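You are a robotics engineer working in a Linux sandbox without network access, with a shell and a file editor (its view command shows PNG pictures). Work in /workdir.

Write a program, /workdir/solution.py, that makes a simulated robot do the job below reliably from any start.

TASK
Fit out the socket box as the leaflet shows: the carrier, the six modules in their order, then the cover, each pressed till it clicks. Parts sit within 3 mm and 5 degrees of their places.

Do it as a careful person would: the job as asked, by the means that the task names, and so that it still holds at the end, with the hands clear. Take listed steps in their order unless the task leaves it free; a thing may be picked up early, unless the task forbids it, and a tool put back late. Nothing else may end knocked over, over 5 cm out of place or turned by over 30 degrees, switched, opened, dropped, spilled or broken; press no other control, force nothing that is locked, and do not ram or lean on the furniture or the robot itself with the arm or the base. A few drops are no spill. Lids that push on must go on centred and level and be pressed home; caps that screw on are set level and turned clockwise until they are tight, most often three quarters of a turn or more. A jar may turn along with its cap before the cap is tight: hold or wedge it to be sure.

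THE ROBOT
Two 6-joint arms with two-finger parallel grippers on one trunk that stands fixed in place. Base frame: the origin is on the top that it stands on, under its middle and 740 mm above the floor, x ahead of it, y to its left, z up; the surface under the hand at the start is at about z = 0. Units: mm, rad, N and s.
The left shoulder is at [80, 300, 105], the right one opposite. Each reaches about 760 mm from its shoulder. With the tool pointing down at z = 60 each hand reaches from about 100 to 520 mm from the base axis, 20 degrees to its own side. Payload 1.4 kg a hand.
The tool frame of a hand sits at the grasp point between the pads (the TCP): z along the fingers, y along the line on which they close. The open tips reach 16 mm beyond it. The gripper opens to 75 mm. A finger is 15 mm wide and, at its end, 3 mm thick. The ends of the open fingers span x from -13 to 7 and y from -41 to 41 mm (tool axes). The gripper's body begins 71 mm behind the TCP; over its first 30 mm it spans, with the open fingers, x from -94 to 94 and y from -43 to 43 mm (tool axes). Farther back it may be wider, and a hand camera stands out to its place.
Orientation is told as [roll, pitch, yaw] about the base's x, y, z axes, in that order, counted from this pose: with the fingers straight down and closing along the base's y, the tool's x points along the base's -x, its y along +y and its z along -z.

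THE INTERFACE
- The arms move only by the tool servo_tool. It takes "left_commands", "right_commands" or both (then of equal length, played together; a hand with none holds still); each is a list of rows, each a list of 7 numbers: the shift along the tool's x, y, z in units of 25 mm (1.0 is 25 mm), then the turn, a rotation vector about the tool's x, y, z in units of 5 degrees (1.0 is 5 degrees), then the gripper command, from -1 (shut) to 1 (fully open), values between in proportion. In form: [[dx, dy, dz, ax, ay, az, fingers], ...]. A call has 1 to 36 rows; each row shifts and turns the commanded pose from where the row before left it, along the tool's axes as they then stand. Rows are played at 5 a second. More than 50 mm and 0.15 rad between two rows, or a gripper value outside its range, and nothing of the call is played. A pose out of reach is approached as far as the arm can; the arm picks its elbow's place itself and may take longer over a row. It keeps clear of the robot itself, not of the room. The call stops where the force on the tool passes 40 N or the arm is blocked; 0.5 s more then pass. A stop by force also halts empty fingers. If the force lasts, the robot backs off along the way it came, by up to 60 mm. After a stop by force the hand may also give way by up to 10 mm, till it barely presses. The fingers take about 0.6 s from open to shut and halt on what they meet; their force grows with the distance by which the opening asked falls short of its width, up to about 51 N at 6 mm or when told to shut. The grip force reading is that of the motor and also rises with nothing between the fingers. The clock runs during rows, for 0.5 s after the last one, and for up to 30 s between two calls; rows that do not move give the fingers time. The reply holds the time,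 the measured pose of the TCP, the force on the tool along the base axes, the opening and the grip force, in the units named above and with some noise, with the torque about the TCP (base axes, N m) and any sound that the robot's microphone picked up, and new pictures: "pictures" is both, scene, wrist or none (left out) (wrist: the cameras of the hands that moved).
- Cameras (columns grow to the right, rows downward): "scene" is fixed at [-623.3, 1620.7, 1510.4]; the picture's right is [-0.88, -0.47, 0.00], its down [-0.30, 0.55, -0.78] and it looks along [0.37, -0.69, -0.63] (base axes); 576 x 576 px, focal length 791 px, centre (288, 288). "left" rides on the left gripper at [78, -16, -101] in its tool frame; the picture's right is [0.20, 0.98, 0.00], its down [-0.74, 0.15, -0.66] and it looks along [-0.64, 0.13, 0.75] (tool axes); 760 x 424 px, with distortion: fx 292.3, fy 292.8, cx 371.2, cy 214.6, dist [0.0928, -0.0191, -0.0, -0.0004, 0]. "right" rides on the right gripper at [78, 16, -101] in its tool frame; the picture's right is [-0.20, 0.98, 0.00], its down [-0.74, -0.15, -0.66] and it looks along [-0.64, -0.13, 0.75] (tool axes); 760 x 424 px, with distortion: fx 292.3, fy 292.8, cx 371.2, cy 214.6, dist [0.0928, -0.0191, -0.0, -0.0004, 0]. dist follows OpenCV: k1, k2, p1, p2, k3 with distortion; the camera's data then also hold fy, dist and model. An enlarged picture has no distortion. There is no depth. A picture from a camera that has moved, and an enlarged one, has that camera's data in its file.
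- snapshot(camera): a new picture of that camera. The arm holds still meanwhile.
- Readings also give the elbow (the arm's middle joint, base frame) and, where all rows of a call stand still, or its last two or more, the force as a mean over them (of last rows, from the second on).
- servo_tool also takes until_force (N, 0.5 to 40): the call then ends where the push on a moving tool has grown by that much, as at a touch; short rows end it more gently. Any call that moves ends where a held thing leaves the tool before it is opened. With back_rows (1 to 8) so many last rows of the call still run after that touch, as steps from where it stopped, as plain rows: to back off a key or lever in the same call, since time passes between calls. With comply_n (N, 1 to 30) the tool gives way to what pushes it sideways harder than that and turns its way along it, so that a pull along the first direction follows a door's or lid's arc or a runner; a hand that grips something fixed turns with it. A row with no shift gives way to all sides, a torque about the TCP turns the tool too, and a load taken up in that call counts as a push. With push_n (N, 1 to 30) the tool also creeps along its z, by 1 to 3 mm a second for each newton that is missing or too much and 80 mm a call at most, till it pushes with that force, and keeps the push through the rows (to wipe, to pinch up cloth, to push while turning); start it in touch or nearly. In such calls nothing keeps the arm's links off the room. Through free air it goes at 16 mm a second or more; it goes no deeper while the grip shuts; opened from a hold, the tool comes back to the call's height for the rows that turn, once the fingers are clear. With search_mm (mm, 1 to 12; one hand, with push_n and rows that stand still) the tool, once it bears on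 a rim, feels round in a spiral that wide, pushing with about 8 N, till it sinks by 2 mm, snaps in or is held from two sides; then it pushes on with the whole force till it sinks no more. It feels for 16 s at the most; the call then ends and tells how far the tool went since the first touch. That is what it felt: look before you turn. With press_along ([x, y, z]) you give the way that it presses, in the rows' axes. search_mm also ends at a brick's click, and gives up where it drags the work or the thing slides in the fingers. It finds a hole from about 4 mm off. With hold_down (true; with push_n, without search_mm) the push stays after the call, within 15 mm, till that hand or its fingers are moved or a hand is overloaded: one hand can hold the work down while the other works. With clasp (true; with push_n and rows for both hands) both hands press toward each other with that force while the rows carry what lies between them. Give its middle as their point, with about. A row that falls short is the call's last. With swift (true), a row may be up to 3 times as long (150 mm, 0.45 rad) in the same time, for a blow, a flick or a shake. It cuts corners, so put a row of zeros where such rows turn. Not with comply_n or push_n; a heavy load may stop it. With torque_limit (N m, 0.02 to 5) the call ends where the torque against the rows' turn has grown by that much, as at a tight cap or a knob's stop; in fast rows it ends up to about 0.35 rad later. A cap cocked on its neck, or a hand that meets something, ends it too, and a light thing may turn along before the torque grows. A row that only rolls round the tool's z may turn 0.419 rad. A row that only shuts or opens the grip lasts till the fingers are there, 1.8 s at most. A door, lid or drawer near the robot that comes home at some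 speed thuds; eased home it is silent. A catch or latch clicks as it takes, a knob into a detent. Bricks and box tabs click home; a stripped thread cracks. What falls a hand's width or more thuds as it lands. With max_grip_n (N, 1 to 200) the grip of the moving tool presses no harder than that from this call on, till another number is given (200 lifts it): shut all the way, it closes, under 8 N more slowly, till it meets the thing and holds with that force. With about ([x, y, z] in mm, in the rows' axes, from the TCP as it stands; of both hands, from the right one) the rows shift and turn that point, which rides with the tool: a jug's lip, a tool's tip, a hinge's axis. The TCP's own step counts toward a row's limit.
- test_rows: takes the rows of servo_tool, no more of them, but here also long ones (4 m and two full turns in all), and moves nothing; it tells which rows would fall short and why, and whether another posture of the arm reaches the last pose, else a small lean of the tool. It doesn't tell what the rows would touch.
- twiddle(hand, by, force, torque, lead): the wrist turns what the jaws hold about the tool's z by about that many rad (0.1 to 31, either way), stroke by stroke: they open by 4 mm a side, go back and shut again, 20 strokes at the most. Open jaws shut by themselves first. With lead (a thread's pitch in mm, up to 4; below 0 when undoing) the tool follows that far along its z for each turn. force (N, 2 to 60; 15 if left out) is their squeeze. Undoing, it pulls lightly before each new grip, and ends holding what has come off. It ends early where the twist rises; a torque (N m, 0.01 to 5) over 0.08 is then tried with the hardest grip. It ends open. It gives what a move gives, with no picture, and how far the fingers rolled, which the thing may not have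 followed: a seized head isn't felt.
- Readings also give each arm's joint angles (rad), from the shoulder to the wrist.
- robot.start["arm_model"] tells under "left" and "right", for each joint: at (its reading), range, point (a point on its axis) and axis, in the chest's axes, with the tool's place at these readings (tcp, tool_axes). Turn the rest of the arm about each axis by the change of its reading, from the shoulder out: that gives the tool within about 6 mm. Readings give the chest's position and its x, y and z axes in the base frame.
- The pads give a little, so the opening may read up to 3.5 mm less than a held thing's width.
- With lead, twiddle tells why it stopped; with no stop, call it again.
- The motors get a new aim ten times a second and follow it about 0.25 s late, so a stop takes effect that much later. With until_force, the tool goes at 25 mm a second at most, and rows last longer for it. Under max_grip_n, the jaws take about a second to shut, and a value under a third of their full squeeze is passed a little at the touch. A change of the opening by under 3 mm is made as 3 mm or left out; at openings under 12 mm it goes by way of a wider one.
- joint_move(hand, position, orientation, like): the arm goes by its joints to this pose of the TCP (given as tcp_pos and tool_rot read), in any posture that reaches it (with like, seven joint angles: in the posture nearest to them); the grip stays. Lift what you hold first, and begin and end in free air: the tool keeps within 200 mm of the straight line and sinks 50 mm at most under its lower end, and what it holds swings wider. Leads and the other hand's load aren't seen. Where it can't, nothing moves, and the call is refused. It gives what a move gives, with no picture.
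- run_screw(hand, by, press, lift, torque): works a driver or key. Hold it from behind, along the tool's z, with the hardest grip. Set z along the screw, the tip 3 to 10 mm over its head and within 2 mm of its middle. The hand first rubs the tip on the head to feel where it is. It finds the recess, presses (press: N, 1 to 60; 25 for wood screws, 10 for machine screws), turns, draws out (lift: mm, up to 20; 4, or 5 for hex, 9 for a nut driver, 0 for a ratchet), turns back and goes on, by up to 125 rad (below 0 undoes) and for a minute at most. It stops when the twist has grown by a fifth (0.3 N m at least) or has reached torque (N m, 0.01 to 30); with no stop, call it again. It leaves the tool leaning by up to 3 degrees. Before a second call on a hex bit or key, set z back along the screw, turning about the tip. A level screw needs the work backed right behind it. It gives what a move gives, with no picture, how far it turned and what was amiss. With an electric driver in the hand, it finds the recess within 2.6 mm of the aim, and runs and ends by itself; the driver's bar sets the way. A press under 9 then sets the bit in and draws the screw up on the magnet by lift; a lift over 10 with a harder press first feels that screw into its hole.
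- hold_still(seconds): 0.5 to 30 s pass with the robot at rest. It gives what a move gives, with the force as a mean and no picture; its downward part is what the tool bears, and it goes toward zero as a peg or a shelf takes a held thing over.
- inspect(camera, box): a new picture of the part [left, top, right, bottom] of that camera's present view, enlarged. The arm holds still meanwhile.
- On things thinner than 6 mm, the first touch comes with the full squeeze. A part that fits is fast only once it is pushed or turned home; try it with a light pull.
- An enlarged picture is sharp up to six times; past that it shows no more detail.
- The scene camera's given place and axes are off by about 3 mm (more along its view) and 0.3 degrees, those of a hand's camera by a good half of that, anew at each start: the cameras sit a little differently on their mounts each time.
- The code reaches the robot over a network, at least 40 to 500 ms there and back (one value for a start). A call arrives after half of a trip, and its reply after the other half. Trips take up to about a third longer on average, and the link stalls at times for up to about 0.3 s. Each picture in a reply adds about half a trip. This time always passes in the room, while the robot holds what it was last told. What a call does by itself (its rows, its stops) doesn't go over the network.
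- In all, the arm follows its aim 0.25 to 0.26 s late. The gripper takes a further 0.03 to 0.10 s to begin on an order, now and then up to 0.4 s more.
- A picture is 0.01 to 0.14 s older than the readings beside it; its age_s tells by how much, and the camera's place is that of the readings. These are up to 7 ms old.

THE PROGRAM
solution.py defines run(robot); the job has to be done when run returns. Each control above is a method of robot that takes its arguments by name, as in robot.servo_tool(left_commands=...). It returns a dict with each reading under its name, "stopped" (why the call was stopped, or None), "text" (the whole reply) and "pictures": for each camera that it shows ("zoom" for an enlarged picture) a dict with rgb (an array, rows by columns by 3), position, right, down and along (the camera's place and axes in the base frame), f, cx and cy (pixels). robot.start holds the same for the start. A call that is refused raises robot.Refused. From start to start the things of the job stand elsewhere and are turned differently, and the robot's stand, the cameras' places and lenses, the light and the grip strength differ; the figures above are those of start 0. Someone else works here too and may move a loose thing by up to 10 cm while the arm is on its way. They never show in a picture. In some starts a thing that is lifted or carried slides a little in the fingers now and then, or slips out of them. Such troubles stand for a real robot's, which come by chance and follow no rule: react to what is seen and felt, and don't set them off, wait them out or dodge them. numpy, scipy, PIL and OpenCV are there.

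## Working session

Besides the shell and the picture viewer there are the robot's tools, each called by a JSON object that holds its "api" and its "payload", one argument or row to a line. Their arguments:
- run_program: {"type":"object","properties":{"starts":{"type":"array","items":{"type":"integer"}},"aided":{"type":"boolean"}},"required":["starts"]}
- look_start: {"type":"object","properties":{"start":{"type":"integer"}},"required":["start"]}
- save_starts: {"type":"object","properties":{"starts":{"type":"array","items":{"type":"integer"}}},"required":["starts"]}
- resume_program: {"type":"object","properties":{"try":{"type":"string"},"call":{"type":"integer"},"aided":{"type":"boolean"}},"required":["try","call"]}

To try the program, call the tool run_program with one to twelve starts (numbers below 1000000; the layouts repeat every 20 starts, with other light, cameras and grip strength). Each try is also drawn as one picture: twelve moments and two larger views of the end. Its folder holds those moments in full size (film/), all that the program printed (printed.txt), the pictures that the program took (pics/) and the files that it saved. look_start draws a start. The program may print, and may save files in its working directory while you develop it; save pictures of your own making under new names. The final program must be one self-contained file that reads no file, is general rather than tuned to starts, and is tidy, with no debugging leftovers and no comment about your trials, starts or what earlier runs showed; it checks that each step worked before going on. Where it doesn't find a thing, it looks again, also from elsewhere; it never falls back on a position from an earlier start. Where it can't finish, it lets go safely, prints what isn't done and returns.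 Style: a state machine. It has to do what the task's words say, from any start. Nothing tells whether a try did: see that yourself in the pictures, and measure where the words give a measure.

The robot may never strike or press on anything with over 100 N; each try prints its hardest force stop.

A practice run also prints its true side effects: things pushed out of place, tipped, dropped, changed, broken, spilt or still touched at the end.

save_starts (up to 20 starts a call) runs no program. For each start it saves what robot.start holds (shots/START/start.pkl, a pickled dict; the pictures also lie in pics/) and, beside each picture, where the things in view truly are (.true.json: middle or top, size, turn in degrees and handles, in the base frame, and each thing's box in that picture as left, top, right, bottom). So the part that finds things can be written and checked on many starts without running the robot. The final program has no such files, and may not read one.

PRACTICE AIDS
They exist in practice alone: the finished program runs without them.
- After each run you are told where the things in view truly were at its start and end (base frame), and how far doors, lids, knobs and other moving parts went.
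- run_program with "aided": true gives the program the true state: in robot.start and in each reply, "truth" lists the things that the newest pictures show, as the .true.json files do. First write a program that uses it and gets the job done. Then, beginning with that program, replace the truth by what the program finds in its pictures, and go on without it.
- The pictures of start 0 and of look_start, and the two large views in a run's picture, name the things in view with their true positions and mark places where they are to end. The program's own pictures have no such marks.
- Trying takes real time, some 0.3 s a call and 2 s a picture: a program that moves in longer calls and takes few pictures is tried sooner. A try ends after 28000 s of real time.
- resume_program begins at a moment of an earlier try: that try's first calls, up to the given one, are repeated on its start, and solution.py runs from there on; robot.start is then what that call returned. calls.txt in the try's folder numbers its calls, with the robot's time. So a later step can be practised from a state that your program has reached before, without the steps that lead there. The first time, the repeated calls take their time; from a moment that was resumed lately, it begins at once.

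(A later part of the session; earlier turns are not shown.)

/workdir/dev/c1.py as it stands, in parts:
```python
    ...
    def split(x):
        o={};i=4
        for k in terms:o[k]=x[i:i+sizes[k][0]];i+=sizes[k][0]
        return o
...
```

View /workdir/pics/leaflets.png

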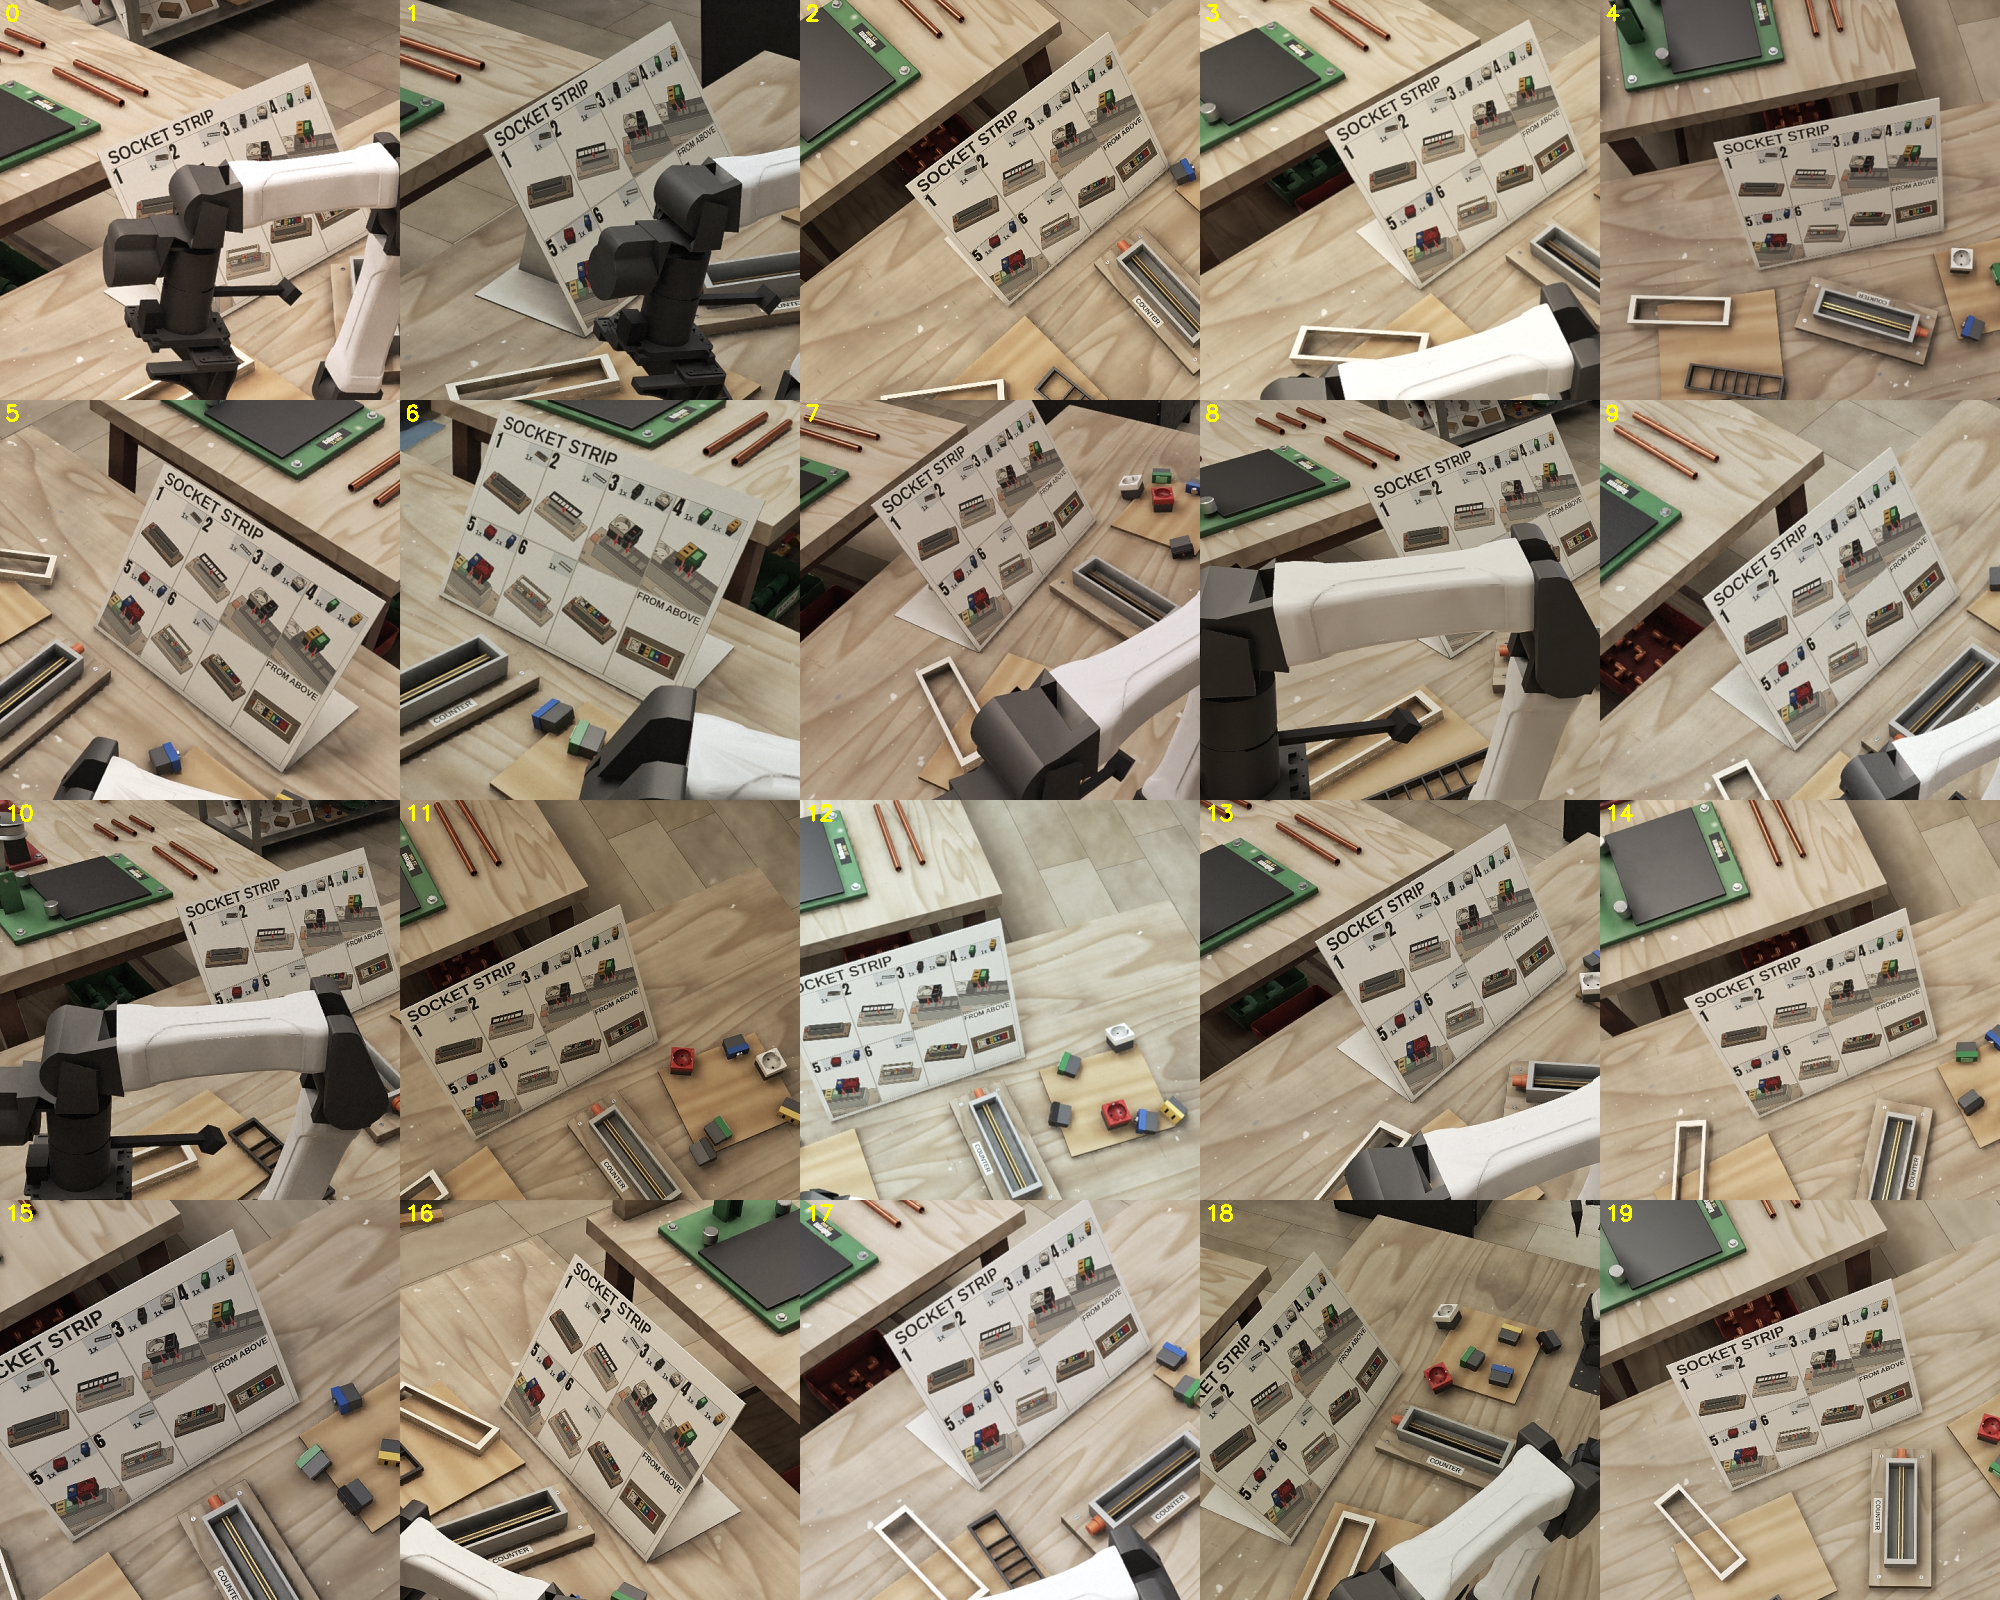

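{"api": "run_program", "payload": {
  "starts": [179,180,181,182,183,184,185,186,197,200,208,213]
}}

```text
start 179: the program ran to its end; ended at 1123 s after 658 calls; force stops 0; side effects: none; picture: runs/057_start179/film.png
truly, at the start (base frame, mm): socket box middle [289.0, 26.0, 29.0], turned 152.0 degrees; carrier frame middle [221.0, 397.0, 15.0], turned -83.0 degrees; white power socket middle [433.0, -320.0, 28.0], turned 109.0 degrees; black rocker module middle [228.0, -335.0, 17.0], turned -159.0 degrees; yellow charger module middle [298.0, -327.0, 20.0], turned -4.0 degrees; green pilot light middle [283.0, -199.0, 20.0], turned -63.0 degrees; blue dimmer module middle [207.0, -183.0, 16.0], turned -174.0 degrees; red power socket middle [363.0, -215.0, 28.0], turned -47.0 degrees; cover frame middle [438.0, 384.0, 19.0], turned -165.0 degrees; socket cover board middle [329.0, 322.0, 5.0], turned -92.0 degrees; socket module board middle [331.0, -266.0, 5.0], turned -84.0 degrees; socket strip leaflet middle [577.0, 86.0, 133.0], turned -93.0 degrees
truly, at the end (base frame, mm): socket box middle [289.0, 26.0, 29.0], turned 152.0 degrees; carrier frame middle [289.0, 26.0, 59.0], turned 152.0 degrees; white power socket middle [350.0, -7.0, 61.0], turned 152.0 degrees; black rocker module middle [320.0, 9.0, 62.0], turned 152.0 degrees; yellow charger module middle [299.0, 21.0, 61.0], turned 152.0 degrees; green pilot light middle [278.0, 32.0, 62.0], turned 152.0 degrees; blue dimmer module middle [257.0, 43.0, 65.0], turned 152.0 degrees; red power socket middle [227.0, 60.0, 61.0], turned -28.0 degrees; cover frame middle [289.0, 26.0, 68.0], turned 152.0 degrees; socket cover board middle [329.0, 322.0, 5.0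], turned -92.0 degrees; socket module board middle [331.0, -266.0, 5.0], turned -84.0 degrees
All parts are fitted.

start 180: the program ran to its end; ended at 1128 s after 595 calls; force stops 0; side effects: none; picture: runs/057_start180/film.png
truly, at the start (base frame, mm): socket box middle [244.0, 71.0, 29.0], turned -44.0 degrees; carrier frame middle [175.0, 425.0, 16.0], turned -20.0 degrees; white power socket middle [302.0, -226.0, 28.0], turned 18.0 degrees; black rocker module middle [367.0, -287.0, 20.0], turned -16.0 degrees; yellow charger module middle [267.0, -337.0, 20.0], turned -159.0 degrees; green pilot light middle [383.0, -189.0, 20.0], turned 91.0 degrees; blue dimmer module middle [173.0, -153.0, 17.0], turned -180.0 degrees; red power socket middle [173.0, -259.0, 25.0], turned -178.0 degrees; cover frame middle [324.0, 377.0, 19.0], turned -94.0 degrees; socket module board middle [286.0, -246.0, 5.0], turned -90.0 degrees; socket cover board middle [272.0, 381.0, 5.0], turned -94.0 degrees; socket strip leaflet middle [518.0, 85.0, 133.0], turned -91.0 degrees
truly, at the end (base frame, mm): socket box middle [244.0, 71.0, 29.0], turned -44.0 degrees; carrier frame middle [244.0, 71.0, 59.0], turned -44.0 degrees; white power socket middle [193.0, 120.0, 61.0], turned -44.0 degrees; black rocker module middle [218.0, 95.0, 62.0], turned 136.0 degrees; yellow charger module middle [235.0, 79.0, 61.0], turned -44.0 degrees; green pilot light middle [252.0, 63.0, 62.0], turned -44.0 degrees; blue dimmer module middle [269.0, 47.0, 64.0], turned 137.0 degrees; red power socket middle [295.0, 23.0, 61.0], turned -44.0 degrees; cover frame middle [244.0, 71.0, 68.0], turned 137.0 degrees; socket cover board middle [272.0, 381.0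, 5.0], turned -94.0 degrees; socket module board middle [286.0, -246.0, 5.0], turned -90.0 degrees
All parts are fitted.

start 181: the program ran to its end; ended at 991 s after 607 calls; force stops 0; side effects: none; picture: runs/057_start181/film.png
truly, at the start (base frame, mm): socket box middle [315.0, 24.0, 29.0], turned -130.0 degrees; carrier frame middle [238.0, 281.0, 16.0], turned 144.0 degrees; white power socket middle [400.0, -332.0, 28.0], turned 165.0 degrees; black rocker module middle [229.0, -170.0, 20.0], turned 163.0 degrees; yellow charger module middle [293.0, -194.0, 20.0], turned 120.0 degrees; green pilot light middle [380.0, -195.0, 29.0], turned -90.0 degrees; blue dimmer module middle [336.0, -291.0, 20.0], turned 12.0 degrees; red power socket middle [254.0, -275.0, 28.0], turned 135.0 degrees; cover frame middle [439.0, 385.0, 19.0], turned 54.0 degrees; socket cover board middle [333.0, 322.0, 5.0], turned -93.0 degrees; socket module board middle [330.0, -270.0, 5.0], turned -90.0 degrees; socket strip leaflet middle [574.0, 39.0, 133.0], turned -88.0 degrees
truly, at the end (base frame, mm): socket box middle [315.0, 24.0, 29.0], turned -130.0 degrees; carrier frame middle [315.0, 24.0, 59.0], turned -130.0 degrees; white power socket middle [360.0, 77.0, 61.0], turned -130.0 degrees; black rocker module middle [337.0, 51.0, 62.0], turned -130.0 degrees; yellow charger module middle [322.0, 33.0, 61.0], turned -130.0 degrees; green pilot light middle [307.0, 15.0, 62.0], turned -129.0 degrees; blue dimmer module middle [292.0, -3.0, 64.0], turned -130.0 degrees; red power socket middle [270.0, -30.0, 61.0], turned -130.0 degrees; cover frame middle [315.0, 24.0, 68.0], turned 50.0 degrees; socket cover board middle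 [333.0, 322.0, 5.0], turned -93.0 degrees; socket module board middle [330.0, -270.0, 5.0], turned -90.0 degrees
Setback in lower: the yellow charger did not go in.
All parts are fitted.

start 182: the program ran to its end; ended at 1281 s after 613 calls; force stops 0; side effects: none; picture: runs/057_start182/film.png
truly, at the start (base frame, mm): socket box middle [279.0, 11.0, 29.0], turned 176.0 degrees; carrier frame middle [225.0, 257.0, 16.0], turned 7.0 degrees; white power socket middle [387.0, -310.0, 28.0], turned 7.0 degrees; black rocker module middle [222.0, -180.0, 18.0], turned 165.0 degrees; yellow charger module middle [243.0, -358.0, 20.0], turned 164.0 degrees; green pilot light middle [316.0, -182.0, 20.0], turned -116.0 degrees; blue dimmer module middle [442.0, -196.0, 17.0], turned 0.0 degrees; red power socket middle [259.0, -279.0, 28.0], turned 61.0 degrees; cover frame middle [406.0, 422.0, 19.0], turned 54.0 degrees; socket module board middle [330.0, -270.0, 5.0], turned -90.0 degrees; socket cover board middle [325.0, 340.0, 5.0], turned -89.0 degrees; socket strip leaflet middle [570.0, 20.0, 133.0], turned -90.0 degrees
truly, at the end (base frame, mm): socket box middle [279.0, 11.0, 29.0], turned 176.0 degrees; carrier frame middle [279.0, 11.0, 59.0], turned -4.0 degrees; white power socket middle [349.0, 7.0, 61.0], turned -4.0 degrees; black rocker module middle [314.0, 9.0, 62.0], turned 176.0 degrees; yellow charger module middle [291.0, 11.0, 61.0], turned -4.0 degrees; green pilot light middle [267.0, 12.0, 62.0], turned 177.0 degrees; blue dimmer module middle [244.0, 13.0, 64.0], turned -4.0 degrees; red power socket middle [209.0, 16.0, 61.0], turned -4.0 degrees; cover frame middle [279.0, 11.0, 68.0], turned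 -3.0 degrees; socket cover board middle [325.0, 340.0, 5.0], turned -89.0 degrees; socket module board middle [330.0, -270.0, 5.0], turned -90.0 degrees
Setback in approach: stopped in row 14 (right hand): the held thing left the tool; the commanded pose is now the measured one.
All parts are fitted.

start 183: the program ran to its end; ended at 938 s after 526 calls; force stops 1, the hardest at 40 N; side effects: none; picture: runs/057_start183/film.png
truly, at the start (base frame, mm): socket box middle [278.0, -32.0, 29.0], turned 2.0 degrees; carrier frame middle [267.0, 339.0, 16.0], turned 109.0 degrees; white power socket middle [383.0, -428.0, 26.0], turned 147.0 degrees; black rocker module middle [381.0, -213.0, 20.0], turned 38.0 degrees; yellow charger module middle [293.0, -399.0, 20.0], turned -20.0 degrees; green pilot light middle [431.0, -276.0, 17.0], turned 2.0 degrees; blue dimmer module middle [432.0, -343.0, 17.0], turned 2.0 degrees; red power socket middle [332.0, -317.0, 28.0], turned 106.0 degrees; cover frame middle [437.0, 319.0, 19.0], turned -140.0 degrees; socket cover board middle [341.0, 296.0, 5.0], turned -90.0 degrees; socket module board middle [320.0, -309.0, 5.0], turned -88.0 degrees; socket strip leaflet middle [570.0, -30.0, 133.0], turned -90.0 degrees
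truly, at the end (base frame, mm): socket box middle [278.0, -32.0, 29.0], turned 2.0 degrees; carrier frame middle [278.0, -32.0, 59.0], turned -178.0 degrees; white power socket middle [208.0, -34.0, 61.0], turned -178.0 degrees; black rocker module middle [243.0, -33.0, 62.0], turned -178.0 degrees; yellow charger module middle [267.0, -32.0, 61.0], turned -178.0 degrees; green pilot light middle [290.0, -31.0, 62.0], turned -178.0 degrees; blue dimmer module middle [314.0, -31.0, 64.0], turned -178.0 degrees; red power socket middle [348.0, -29.0, 61.0], turned -178.0 degrees; cover frame middle [278.0, -32.0, 68.0], turned -178.0 degrees; socket module board middle [320.0, -309.0, 5.0], turned -88.0 degrees; socket cover board middle [341.0, 296.0, 5.0], turned -90.0 degrees
All parts are fitted.

start 184: the program ran to its end; ended at 1076 s after 659 calls; force stops 2, the hardest at 40 N; side effects: none; picture: runs/057_start184/film.png
truly, at the start (base frame, mm): socket box middle [315.0, 17.0, 29.0], turned 60.0 degrees; carrier frame middle [248.0, 306.0, 16.0], turned -112.0 degrees; white power socket middle [390.0, -208.0, 28.0], turned -18.0 degrees; black rocker module middle [219.0, -382.0, 16.0], turned -180.0 degrees; yellow charger module middle [280.0, -340.0, 28.0], turned -90.0 degrees; green pilot light middle [347.0, -289.0, 20.0], turned -87.0 degrees; blue dimmer module middle [245.0, -191.0, 20.0], turned -125.0 degrees; red power socket middle [254.0, -286.0, 28.0], turned -18.0 degrees; cover frame middle [424.0, 391.0, 19.0], turned 75.0 degrees; socket cover board middle [332.0, 327.0, 5.0], turned -95.0 degrees; socket module board middle [330.0, -270.0, 5.0], turned -90.0 degrees; socket strip leaflet middle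 [576.0, 11.0, 133.0], turned -90.0 degrees
truly, at the end (base frame, mm): socket box middle [315.0, 17.0, 29.0], turned 60.0 degrees; carrier frame middle [315.0, 17.0, 59.0], turned -120.0 degrees; white power socket middle [280.0, -44.0, 61.0], turned 60.0 degrees; black rocker module middle [297.0, -14.0, 62.0], turned -120.0 degrees; yellow charger module middle [309.0, 7.0, 61.0], turned 60.0 degrees; green pilot light middle [321.0, 27.0, 62.0], turned -120.0 degrees; blue dimmer module middle [333.0, 47.0, 64.0], turned -120.0 degrees; red power socket middle [350.0, 77.0, 61.0], turned 60.0 degrees; cover frame middle [315.0, 17.0, 68.0], turned 60.0 degrees; socket cover board middle [332.0, 327.0, 5.0], turned -95.0 degrees; socket module board middle [330.0, -270.0, 5.0], turned -90.0 degrees
Setback in pick: the white socket is not as it was.
Setback in lower: the red socket did not go in.
All parts are fitted.

start 185: the program ran to its end; ended at 1348 s after 644 calls; force stops 0; side effects: none; picture: runs/057_start185/film.png
truly, at the start (base frame, mm): socket box middle [267.0, 134.0, 29.0], turned -176.0 degrees; carrier frame middle [253.0, 432.0, 16.0], turned 52.0 degrees; white power socket middle [343.0, -325.0, 28.0], turned 104.0 degrees; black rocker module middle [284.0, -147.0, 20.0], turned -129.0 degrees; yellow charger module middle [428.0, -279.0, 16.0], turned 16.0 degrees; green pilot light middle [228.0, -116.0, 20.0], turned 164.0 degrees; blue dimmer module middle [351.0, -99.0, 17.0], turned 92.0 degrees; red power socket middle [262.0, -289.0, 28.0], turned 146.0 degrees; cover frame middle [438.0, 412.0, 19.0], turned -53.0 degrees; socket cover board middle [329.0, 386.0, 5.0], turned -92.0 degrees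; socket module board middle [314.0, -221.0, 5.0], turned -88.0 degrees; socket strip leaflet middle [564.0, -20.0, 133.0], turned -90.0 degrees
truly, at the end (base frame, mm): socket box middle [267.0, 134.0, 29.0], turned -176.0 degrees; carrier frame middle [267.0, 134.0, 59.0], turned 4.0 degrees; white power socket middle [337.0, 139.0, 61.0], turned -176.0 degrees; black rocker module middle [302.0, 136.0, 62.0], turned -176.0 degrees; yellow charger module middle [279.0, 134.0, 61.0], turned -175.0 degrees; green pilot light middle [256.0, 132.0, 62.0], turned 5.0 degrees; blue dimmer module middle [232.0, 131.0, 64.0], turned -176.0 degrees; red power socket middle [198.0, 128.0, 61.0], turned -176.0 degrees; cover frame middle [267.0, 134.0, 68.0], turned -176.0 degrees; socket cover board middle [329.0, 386.0, 5.0], turned -92.0 degrees; socket module board middle [314.0, -221.0, 5.0], turned -88.0 degrees
Setback in pick: the blue dimmer is not as it was.
All parts are fitted.

start 186: the program ran to its end; ended at 1250 s after 645 calls; force stops 0; side effects: none; picture: runs/057_start186/film.png
truly, at the start (base frame, mm): socket box middle [286.0, 192.0, 29.0], turned -10.0 degrees; carrier frame middle [239.0, 449.0, 16.0], turned 3.0 degrees; white power socket middle [380.0, -140.0, 28.0], turned -90.0 degrees; black rocker module middle [423.0, -66.0, 20.0], turned 99.0 degrees; yellow charger module middle [294.0, -187.0, 18.0], turned -105.0 degrees; green pilot light middle [359.0, -11.0, 20.0], turned -70.0 degrees; blue dimmer module middle [368.0, 51.0, 15.0], turned 90.0 degrees; red power socket middle [311.0, -75.0, 28.0], turned -69.0 degrees; cover frame middle [250.0, 609.0, 19.0], turned 112.0 degrees; socket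 strip leaflet middle [574.0, 159.0, 133.0], turned -87.0 degrees; socket module board middle [330.0, -70.0, 5.0], turned -90.0 degrees; socket cover board middle [325.0, 543.0, 5.0], turned -85.0 degrees
truly, at the end (base frame, mm): socket box middle [286.0, 192.0, 29.0], turned -10.0 degrees; carrier frame middle [286.0, 192.0, 59.0], turned -10.0 degrees; white power socket middle [218.0, 204.0, 61.0], turned -10.0 degrees; black rocker module middle [252.0, 198.0, 62.0], turned -10.0 degrees; yellow charger module middle [275.0, 194.0, 61.0], turned -10.0 degrees; green pilot light middle [298.0, 190.0, 62.0], turned 170.0 degrees; blue dimmer module middle [321.0, 186.0, 64.0], turned 170.0 degrees; red power socket middle [355.0, 180.0, 61.0], turned -10.0 degrees; cover frame middle [286.0, 192.0, 68.0], turned -10.0 degrees; socket cover board middle [325.0, 543.0, 5.0], turned -85.0 degrees
All parts are fitted.

start 197: the program ran to its end; ended at 1091 s after 578 calls; force stops 0; side effects: none; picture: runs/057_start197/film.png
truly, at the start (base frame, mm): socket box middle [262.0, -22.0, 29.0], turned -95.0 degrees; carrier frame middle [326.0, 217.0, 16.0], turned 169.0 degrees; white power socket middle [400.0, -391.0, 28.0], turned -139.0 degrees; black rocker module middle [226.0, -246.0, 19.0], turned -169.0 degrees; yellow charger module middle [311.0, -394.0, 20.0], turned -111.0 degrees; green pilot light middle [353.0, -218.0, 20.0], turned 9.0 degrees; blue dimmer module middle [425.0, -255.0, 20.0], turned 97.0 degrees; red power socket middle [212.0, -314.0, 24.0], turned 172.0 degrees; cover frame middle [423.0, 299.0, 19.0], turned 178.0 degrees; socket cover board middle [327.0, 309.0, 5.0], turned -95.0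 degrees; socket module board middle [330.0, -320.0, 5.0], turned -90.0 degrees; socket strip leaflet middle [570.0, -47.0, 133.0], turned -90.0 degrees
truly, at the end (base frame, mm): socket box middle [262.0, -22.0, 29.0], turned -95.0 degrees; carrier frame middle [262.0, -22.0, 59.0], turned 85.0 degrees; white power socket middle [268.0, 48.0, 61.0], turned -96.0 degrees; black rocker module middle [265.0, 13.0, 62.0], turned 85.0 degrees; yellow charger module middle [263.0, -10.0, 61.0], turned -95.0 degrees; green pilot light middle [261.0, -34.0, 62.0], turned -95.0 degrees; blue dimmer module middle [259.0, -57.0, 64.0], turned -95.0 degrees; red power socket middle [256.0, -92.0, 61.0], turned -95.0 degrees; cover frame middle [262.0, -22.0, 68.0], turned 85.0 degrees; socket module board middle [330.0, -320.0, 5.0], turned -90.0 degrees; socket cover board middle [327.0, 309.0, 5.0], turned -95.0 degrees
All parts are fitted.

start 200: the program ran to its end; ended at 1140 s after 609 calls; force stops 0; side effects: none; picture: runs/057_start200/film.png
truly, at the start (base frame, mm): socket box middle [244.0, 71.0, 29.0], turned -44.0 degrees; carrier frame middle [175.0, 425.0, 16.0], turned -20.0 degrees; white power socket middle [302.0, -226.0, 28.0], turned 18.0 degrees; black rocker module middle [367.0, -287.0, 20.0], turned -16.0 degrees; yellow charger module middle [267.0, -337.0, 20.0], turned -159.0 degrees; green pilot light middle [383.0, -189.0, 20.0], turned 91.0 degrees; blue dimmer module middle [173.0, -153.0, 17.0], turned -180.0 degrees; red power socket middle [173.0, -259.0, 25.0], turned -178.0 degrees; cover frame middle [324.0, 377.0, 19.0], turned -94.0 degrees; socket module board middle [286.0, -246.0, 5.0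], turned -90.0 degrees; socket cover board middle [272.0, 381.0, 5.0], turned -94.0 degrees; socket strip leaflet middle [518.0, 85.0, 133.0], turned -91.0 degrees
truly, at the end (base frame, mm): socket box middle [244.0, 71.0, 29.0], turned -44.0 degrees; carrier frame middle [244.0, 71.0, 59.0], turned -44.0 degrees; white power socket middle [193.0, 120.0, 61.0], turned 136.0 degrees; black rocker module middle [218.0, 95.0, 62.0], turned -44.0 degrees; yellow charger module middle [235.0, 79.0, 61.0], turned -44.0 degrees; green pilot light middle [252.0, 63.0, 62.0], turned -44.0 degrees; blue dimmer module middle [270.0, 47.0, 64.0], turned 137.0 degrees; red power socket middle [295.0, 23.0, 61.0], turned -43.0 degrees; cover frame middle [244.0, 71.0, 68.0], turned 137.0 degrees; socket cover board middle [272.0, 381.0, 5.0], turned -94.0 degrees; socket module board middle [286.0, -246.0, 5.0], turned -90.0 degrees
All parts are fitted.

start 208: the program ran to its end; ended at 1040 s after 579 calls; force stops 0; side effects: none; picture: runs/057_start208/film.png
truly, at the start (base frame, mm): socket box middle [296.0, -37.0, 29.0], turned -132.0 degrees; carrier frame middle [246.0, 291.0, 16.0], turned 75.0 degrees; white power socket middle [201.0, -428.0, 24.0], turned 175.0 degrees; black rocker module middle [327.0, -380.0, 20.0], turned 11.0 degrees; yellow charger module middle [395.0, -267.0, 20.0], turned -125.0 degrees; green pilot light middle [258.0, -255.0, 20.0], turned -50.0 degrees; blue dimmer module middle [404.0, -375.0, 20.0], turned 88.0 degrees; red power socket middle [264.0, -353.0, 28.0], turned -167.0 degrees; cover frame middle [381.0, 298.0, 19.0], turned -92.0 degrees; socket cover board middle [329.0, 300.0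, 5.0], turned -92.0 degrees; socket module board middle [322.0, -323.0, 5.0], turned -91.0 degrees; socket strip leaflet middle [574.0, -99.0, 133.0], turned -85.0 degrees
truly, at the end (base frame, mm): socket box middle [296.0, -37.0, 29.0], turned -132.0 degrees; carrier frame middle [296.0, -37.0, 59.0], turned 48.0 degrees; white power socket middle [342.0, 15.0, 61.0], turned -132.0 degrees; black rocker module middle [319.0, -11.0, 62.0], turned -131.0 degrees; yellow charger module middle [304.0, -28.0, 61.0], turned -132.0 degrees; green pilot light middle [288.0, -46.0, 63.0], turned -132.0 degrees; blue dimmer module middle [272.0, -63.0, 64.0], turned -132.0 degrees; red power socket middle [249.0, -89.0, 61.0], turned -131.0 degrees; cover frame middle [296.0, -37.0, 68.0], turned -132.0 degrees; socket module board middle [322.0, -323.0, 5.0], turned -91.0 degrees; socket cover board middle [329.0, 300.0, 5.0], turned -92.0 degrees
All parts are fitted.

start 213: the program ran to its end; ended at 1006 s after 573 calls; force stops 0; side effects: none; picture: runs/057_start213/film.png
truly, at the start (base frame, mm): socket box middle [257.0, 17.0, 29.0], turned -143.0 degrees; carrier frame middle [286.0, 380.0, 16.0], turned -103.0 degrees; white power socket middle [406.0, -174.0, 28.0], turned 47.0 degrees; black rocker module middle [248.0, -217.0, 20.0], turned -145.0 degrees; yellow charger module middle [376.0, -333.0, 20.0], turned 142.0 degrees; green pilot light middle [383.0, -250.0, 20.0], turned 39.0 degrees; blue dimmer module middle [452.0, -250.0, 16.0], turned 2.0 degrees; red power socket middle [279.0, -290.0, 28.0], turned 73.0 degrees; cover frame middle [416.0, 378.0, 19.0], turned -77.0 degrees; socket module board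 middle [336.0, -270.0, 5.0], turned -88.0 degrees; socket cover board middle [315.0, 319.0, 5.0], turned -93.0 degrees; socket strip leaflet middle [578.0, 11.0, 133.0], turned -88.0 degrees
truly, at the end (base frame, mm): socket box middle [257.0, 17.0, 29.0], turned -143.0 degrees; carrier frame middle [257.0, 17.0, 59.0], turned 37.0 degrees; white power socket middle [313.0, 59.0, 61.0], turned 37.0 degrees; black rocker module middle [285.0, 38.0, 62.0], turned -143.0 degrees; yellow charger module middle [266.0, 24.0, 61.0], turned -143.0 degrees; green pilot light middle [247.0, 10.0, 62.0], turned -143.0 degrees; blue dimmer module middle [229.0, -5.0, 64.0], turned -143.0 degrees; red power socket middle [201.0, -26.0, 61.0], turned 37.0 degrees; cover frame middle [257.0, 17.0, 68.0], turned 37.0 degrees; socket cover board middle [315.0, 319.0, 5.0], turned -93.0 degrees; socket module board middle [336.0, -270.0, 5.0], turned -88.0 degrees
Setback in set_down: stopped in row 12 (right hand): the held thing left the tool; the commanded pose is now the measured one.
All parts are fitted.
```

```bash
cd /workdir; md5sum solution.py dev/final_056.py runs/057_start213/solution.py; cat > /tmp/chk2.py <<'E'
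import numpy as np
R={179:"289 26 152|289 26 59 152|350 -7 61 152|320 9 62 152|299 21 61 152|278 32 62 152|257 43 65 152|227 60 61 -28|289 26 68 152",
180:"244 71 -44|244 71 59 -44|193 120 61 -44|218 95 62 136|235 79 61 -44|252 63 62 -44|269 47 64 137|295 23 61 -44|244 71 68 137",
181:"315 24 -130|315 24 59 -130|360 77 61 -130|337 51 62 -130|322 33 61 -130|307 15 62 -129|292 -3 64 -130|270 -30 61 -130|315 24 68 50",
182:"279 11 176|279 11 59 -4|349 7 61 -4|314 9 62 176|291 11 61 -4|267 12 62 177|244 13 64 -4|209 16 61 -4|279 11 68 -3",
183:"278 -32 2|278 -32 59 -178|208 -34 61 -178|243 -33 62 -178|267 -32 61 -178|290 -31 62 -178|314 -31 64 -178|348 -29 61 -178|278 -32 68 -178",
184:"315 17 60|315 17 59 -120|280 -44 61 60|297 -14 62 -120|309 7 61 60|321 27 62 -120|333 47 64 -120|350 77 61 60|315 17 68 60",
185:"267 134 -176|267 134 59 4|337 139 61 -176|302 136 62 -176|279 134 61 -175|256 132 62 5|232 131 64 -176|198 128 61 -176|267 134 68 -176",
186:"286 192 -10|286 192 59 -10|218 204 61 -10|252 198 62 -10|275 194 61 -10|298 190 62 170|321 186 64 170|355 180 61 -10|286 192 68 -10",
197:"262 -22 -95|262 -22 59 85|268 48 61 -96|265 13 62 85|263 -10 61 -95|261 -34 62 -95|259 -57 64 -95|256 -92 61 -95|262 -22 68 85",
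200:"244 71 -44|244 71 59 -44|193 120 61 136|218 95 62 -44|235 79 61 -44|252 63 62 -44|270 47 64 137|295 23 61 -43|244 71 68 137",
208:"296 -37 -132|296 -37 59 48|342 15 61 -132|319 -11 62 -131|304 -28 61 -132|288 -46 63 -132|272 -63 64 -132|249 -89 61 -131|296 -37 68 -132",
213:"257 17 -143|257 17 59 37|313 59 61 37|285 38 62 -143|266 24 61 -143|247 10 62 -143|229 -5 64 -143|201 -26 61 37|257 17 68 37"}
S=np.array([0,-70,-35,-11.67,11.67,35,70,0]);Z=[59,61,62,61,62,64,61,68]
for k,v in R.items():
    r=[list(map(float,x.split())) for x in v.split('|')];b=r[0];p=np.array(r[1:]);a=np.radians(b[2])
    d=(p[:,:2]-b[:2])@np.array([[np.cos(a),-np.sin(a)],[np.sin(a),np.cos(a)]]);d[:,0]-=S
    print(k,'xy %.1f z %.0f yaw %.0f'%(np.hypot(*d.T).max(),abs(p[:,2]-Z).max(),abs((p[:,3]-b[2]+90)%180-90).max()))
E
python3 /tmp/chk2.py; cat runs/05[67]_start*/printed.txt | sed 's/stopped in row [0-9]* //' | cut -c1-90 | sort | uniq -c; sed -n 1,30p solution.py; grep -n -i "trial\|start [0-9]\|earlier run\|debug\|TODO" solution.py
```

```text
98523663c56ed798453c08583e2e7b5b  solution.py
98523663c56ed798453c08583e2e7b5b  dev/final_056.py
98523663c56ed798453c08583e2e7b5b  runs/057_start213/solution.py
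179 xy 1.2 z 1 yaw 0
180 xy 0.9 z 0 yaw 1
181 xy 0.6 z 0 yaw 1
182 xy 0.9 z 0 yaw 1
183 xy 1.0 z 0 yaw 0
184 xy 0.9 z 0 yaw 0
185 xy 1.4 z 0 yaw 1
186 xy 0.9 z 0 yaw 0
197 xy 0.4 z 0 yaw 1
200 xy 0.9 z 0 yaw 1
208 xy 0.8 z 1 yaw 1
213 xy 0.9 z 0 yaw 0
     24 All parts are fitted.
      2 Setback in approach: (right hand): the held thing left the tool; the commanded pose is now
      1 Setback in lower: the red socket did not go in.
      2 Setback in lower: the yellow charger did not go in.
      2 Setback in pick: the blue dimmer is not as it was.
      2 Setback in pick: the fingers did not get round the black rocker.
      1 Setback in pick: the fingers did not get round the green pilot light.
      1 Setback in pick: the red socket is not as it was.
      1 Setback in pick: the white socket is not as it was.
      1 Setback in set_down: (right hand): the held thing left the tool; the commanded pose is now
"""Fits out the socket box: the carrier, the six modules in the leaflet's order, the cover.

Things are found by fitting edge models to the pictures. The box serves as the target on
which both arms are calibrated. A planner picks grasps, and where needed stands a part up
or passes it to the other arm by way of the table. Each part is steered over its place by
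the hand camera and pressed till it clicks. Units are mm and rad; poses are 4 x 4 matrices.
"""
import re
from contextlib import suppress
from copy import copy
from itertools import islice, product

import cv2
import numpy as np
from scipy.spatial import ConvexHull
from scipy.spatial.transform import Rotation

# ---------------------------------------------------------------- geometry

EX, EY, EZ = np.eye(3)
DEG = np.pi / 180
DOWN = np.diag([-1.0, 1.0, -1.0])
CORNERS = np.array(list(product((-1.0, 1.0), repeat=3)))
QUARTER_TURN = np.array([[0.0, -1, 0, 0], [1, 0, 0, 0], [0, 0, 1, 0], [0, 0, 0, 1]])
HALF_TURN = QUARTER_TURN @ QUARTER_TURN


def turn(vector):
    return cv2.Rodrigues(np.asarray(vector, float))[0]
```

View /workdir/runs/057_start213/film.png

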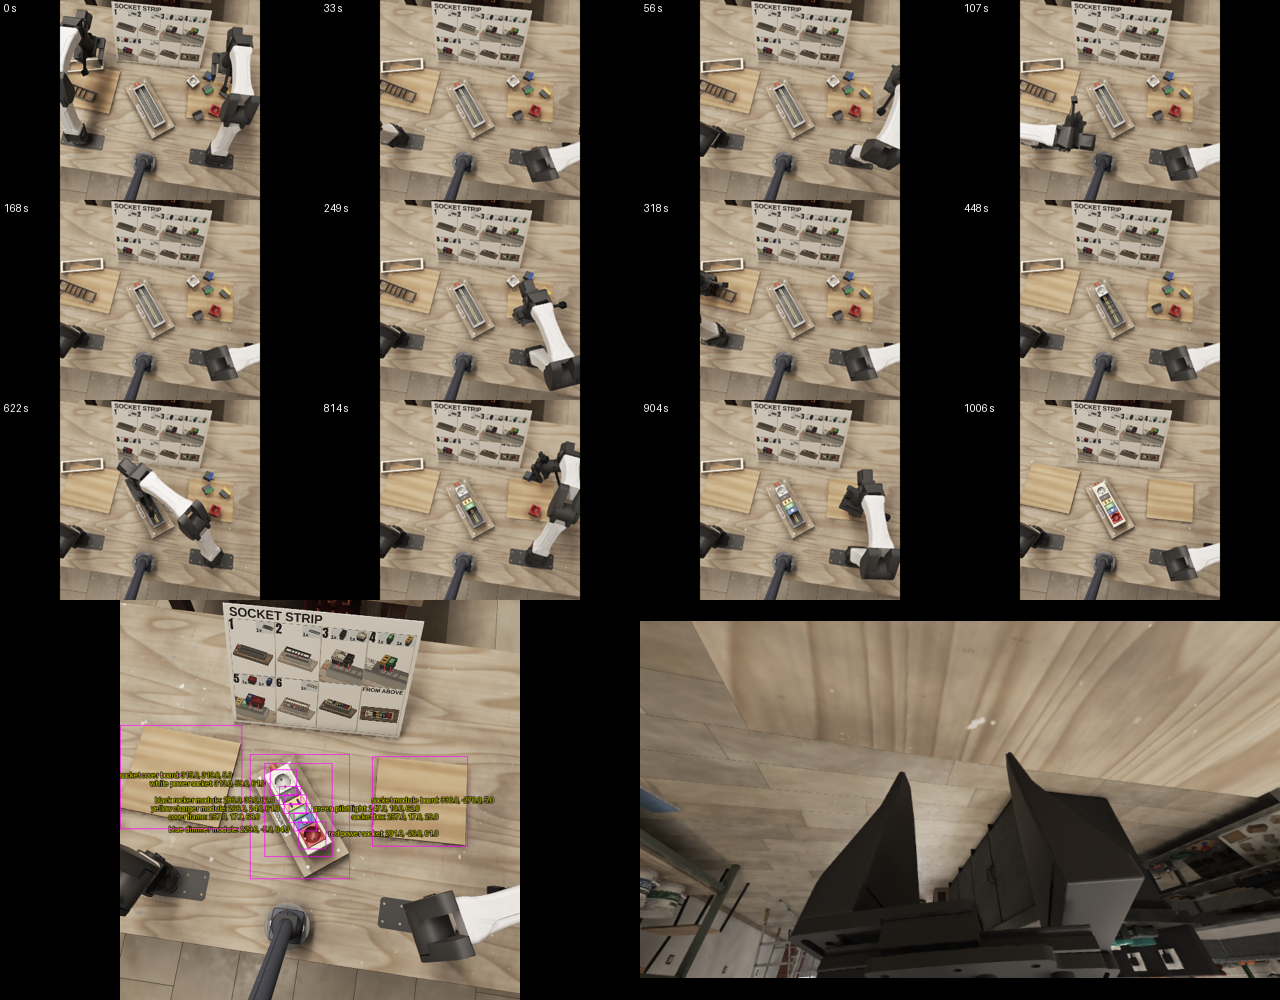

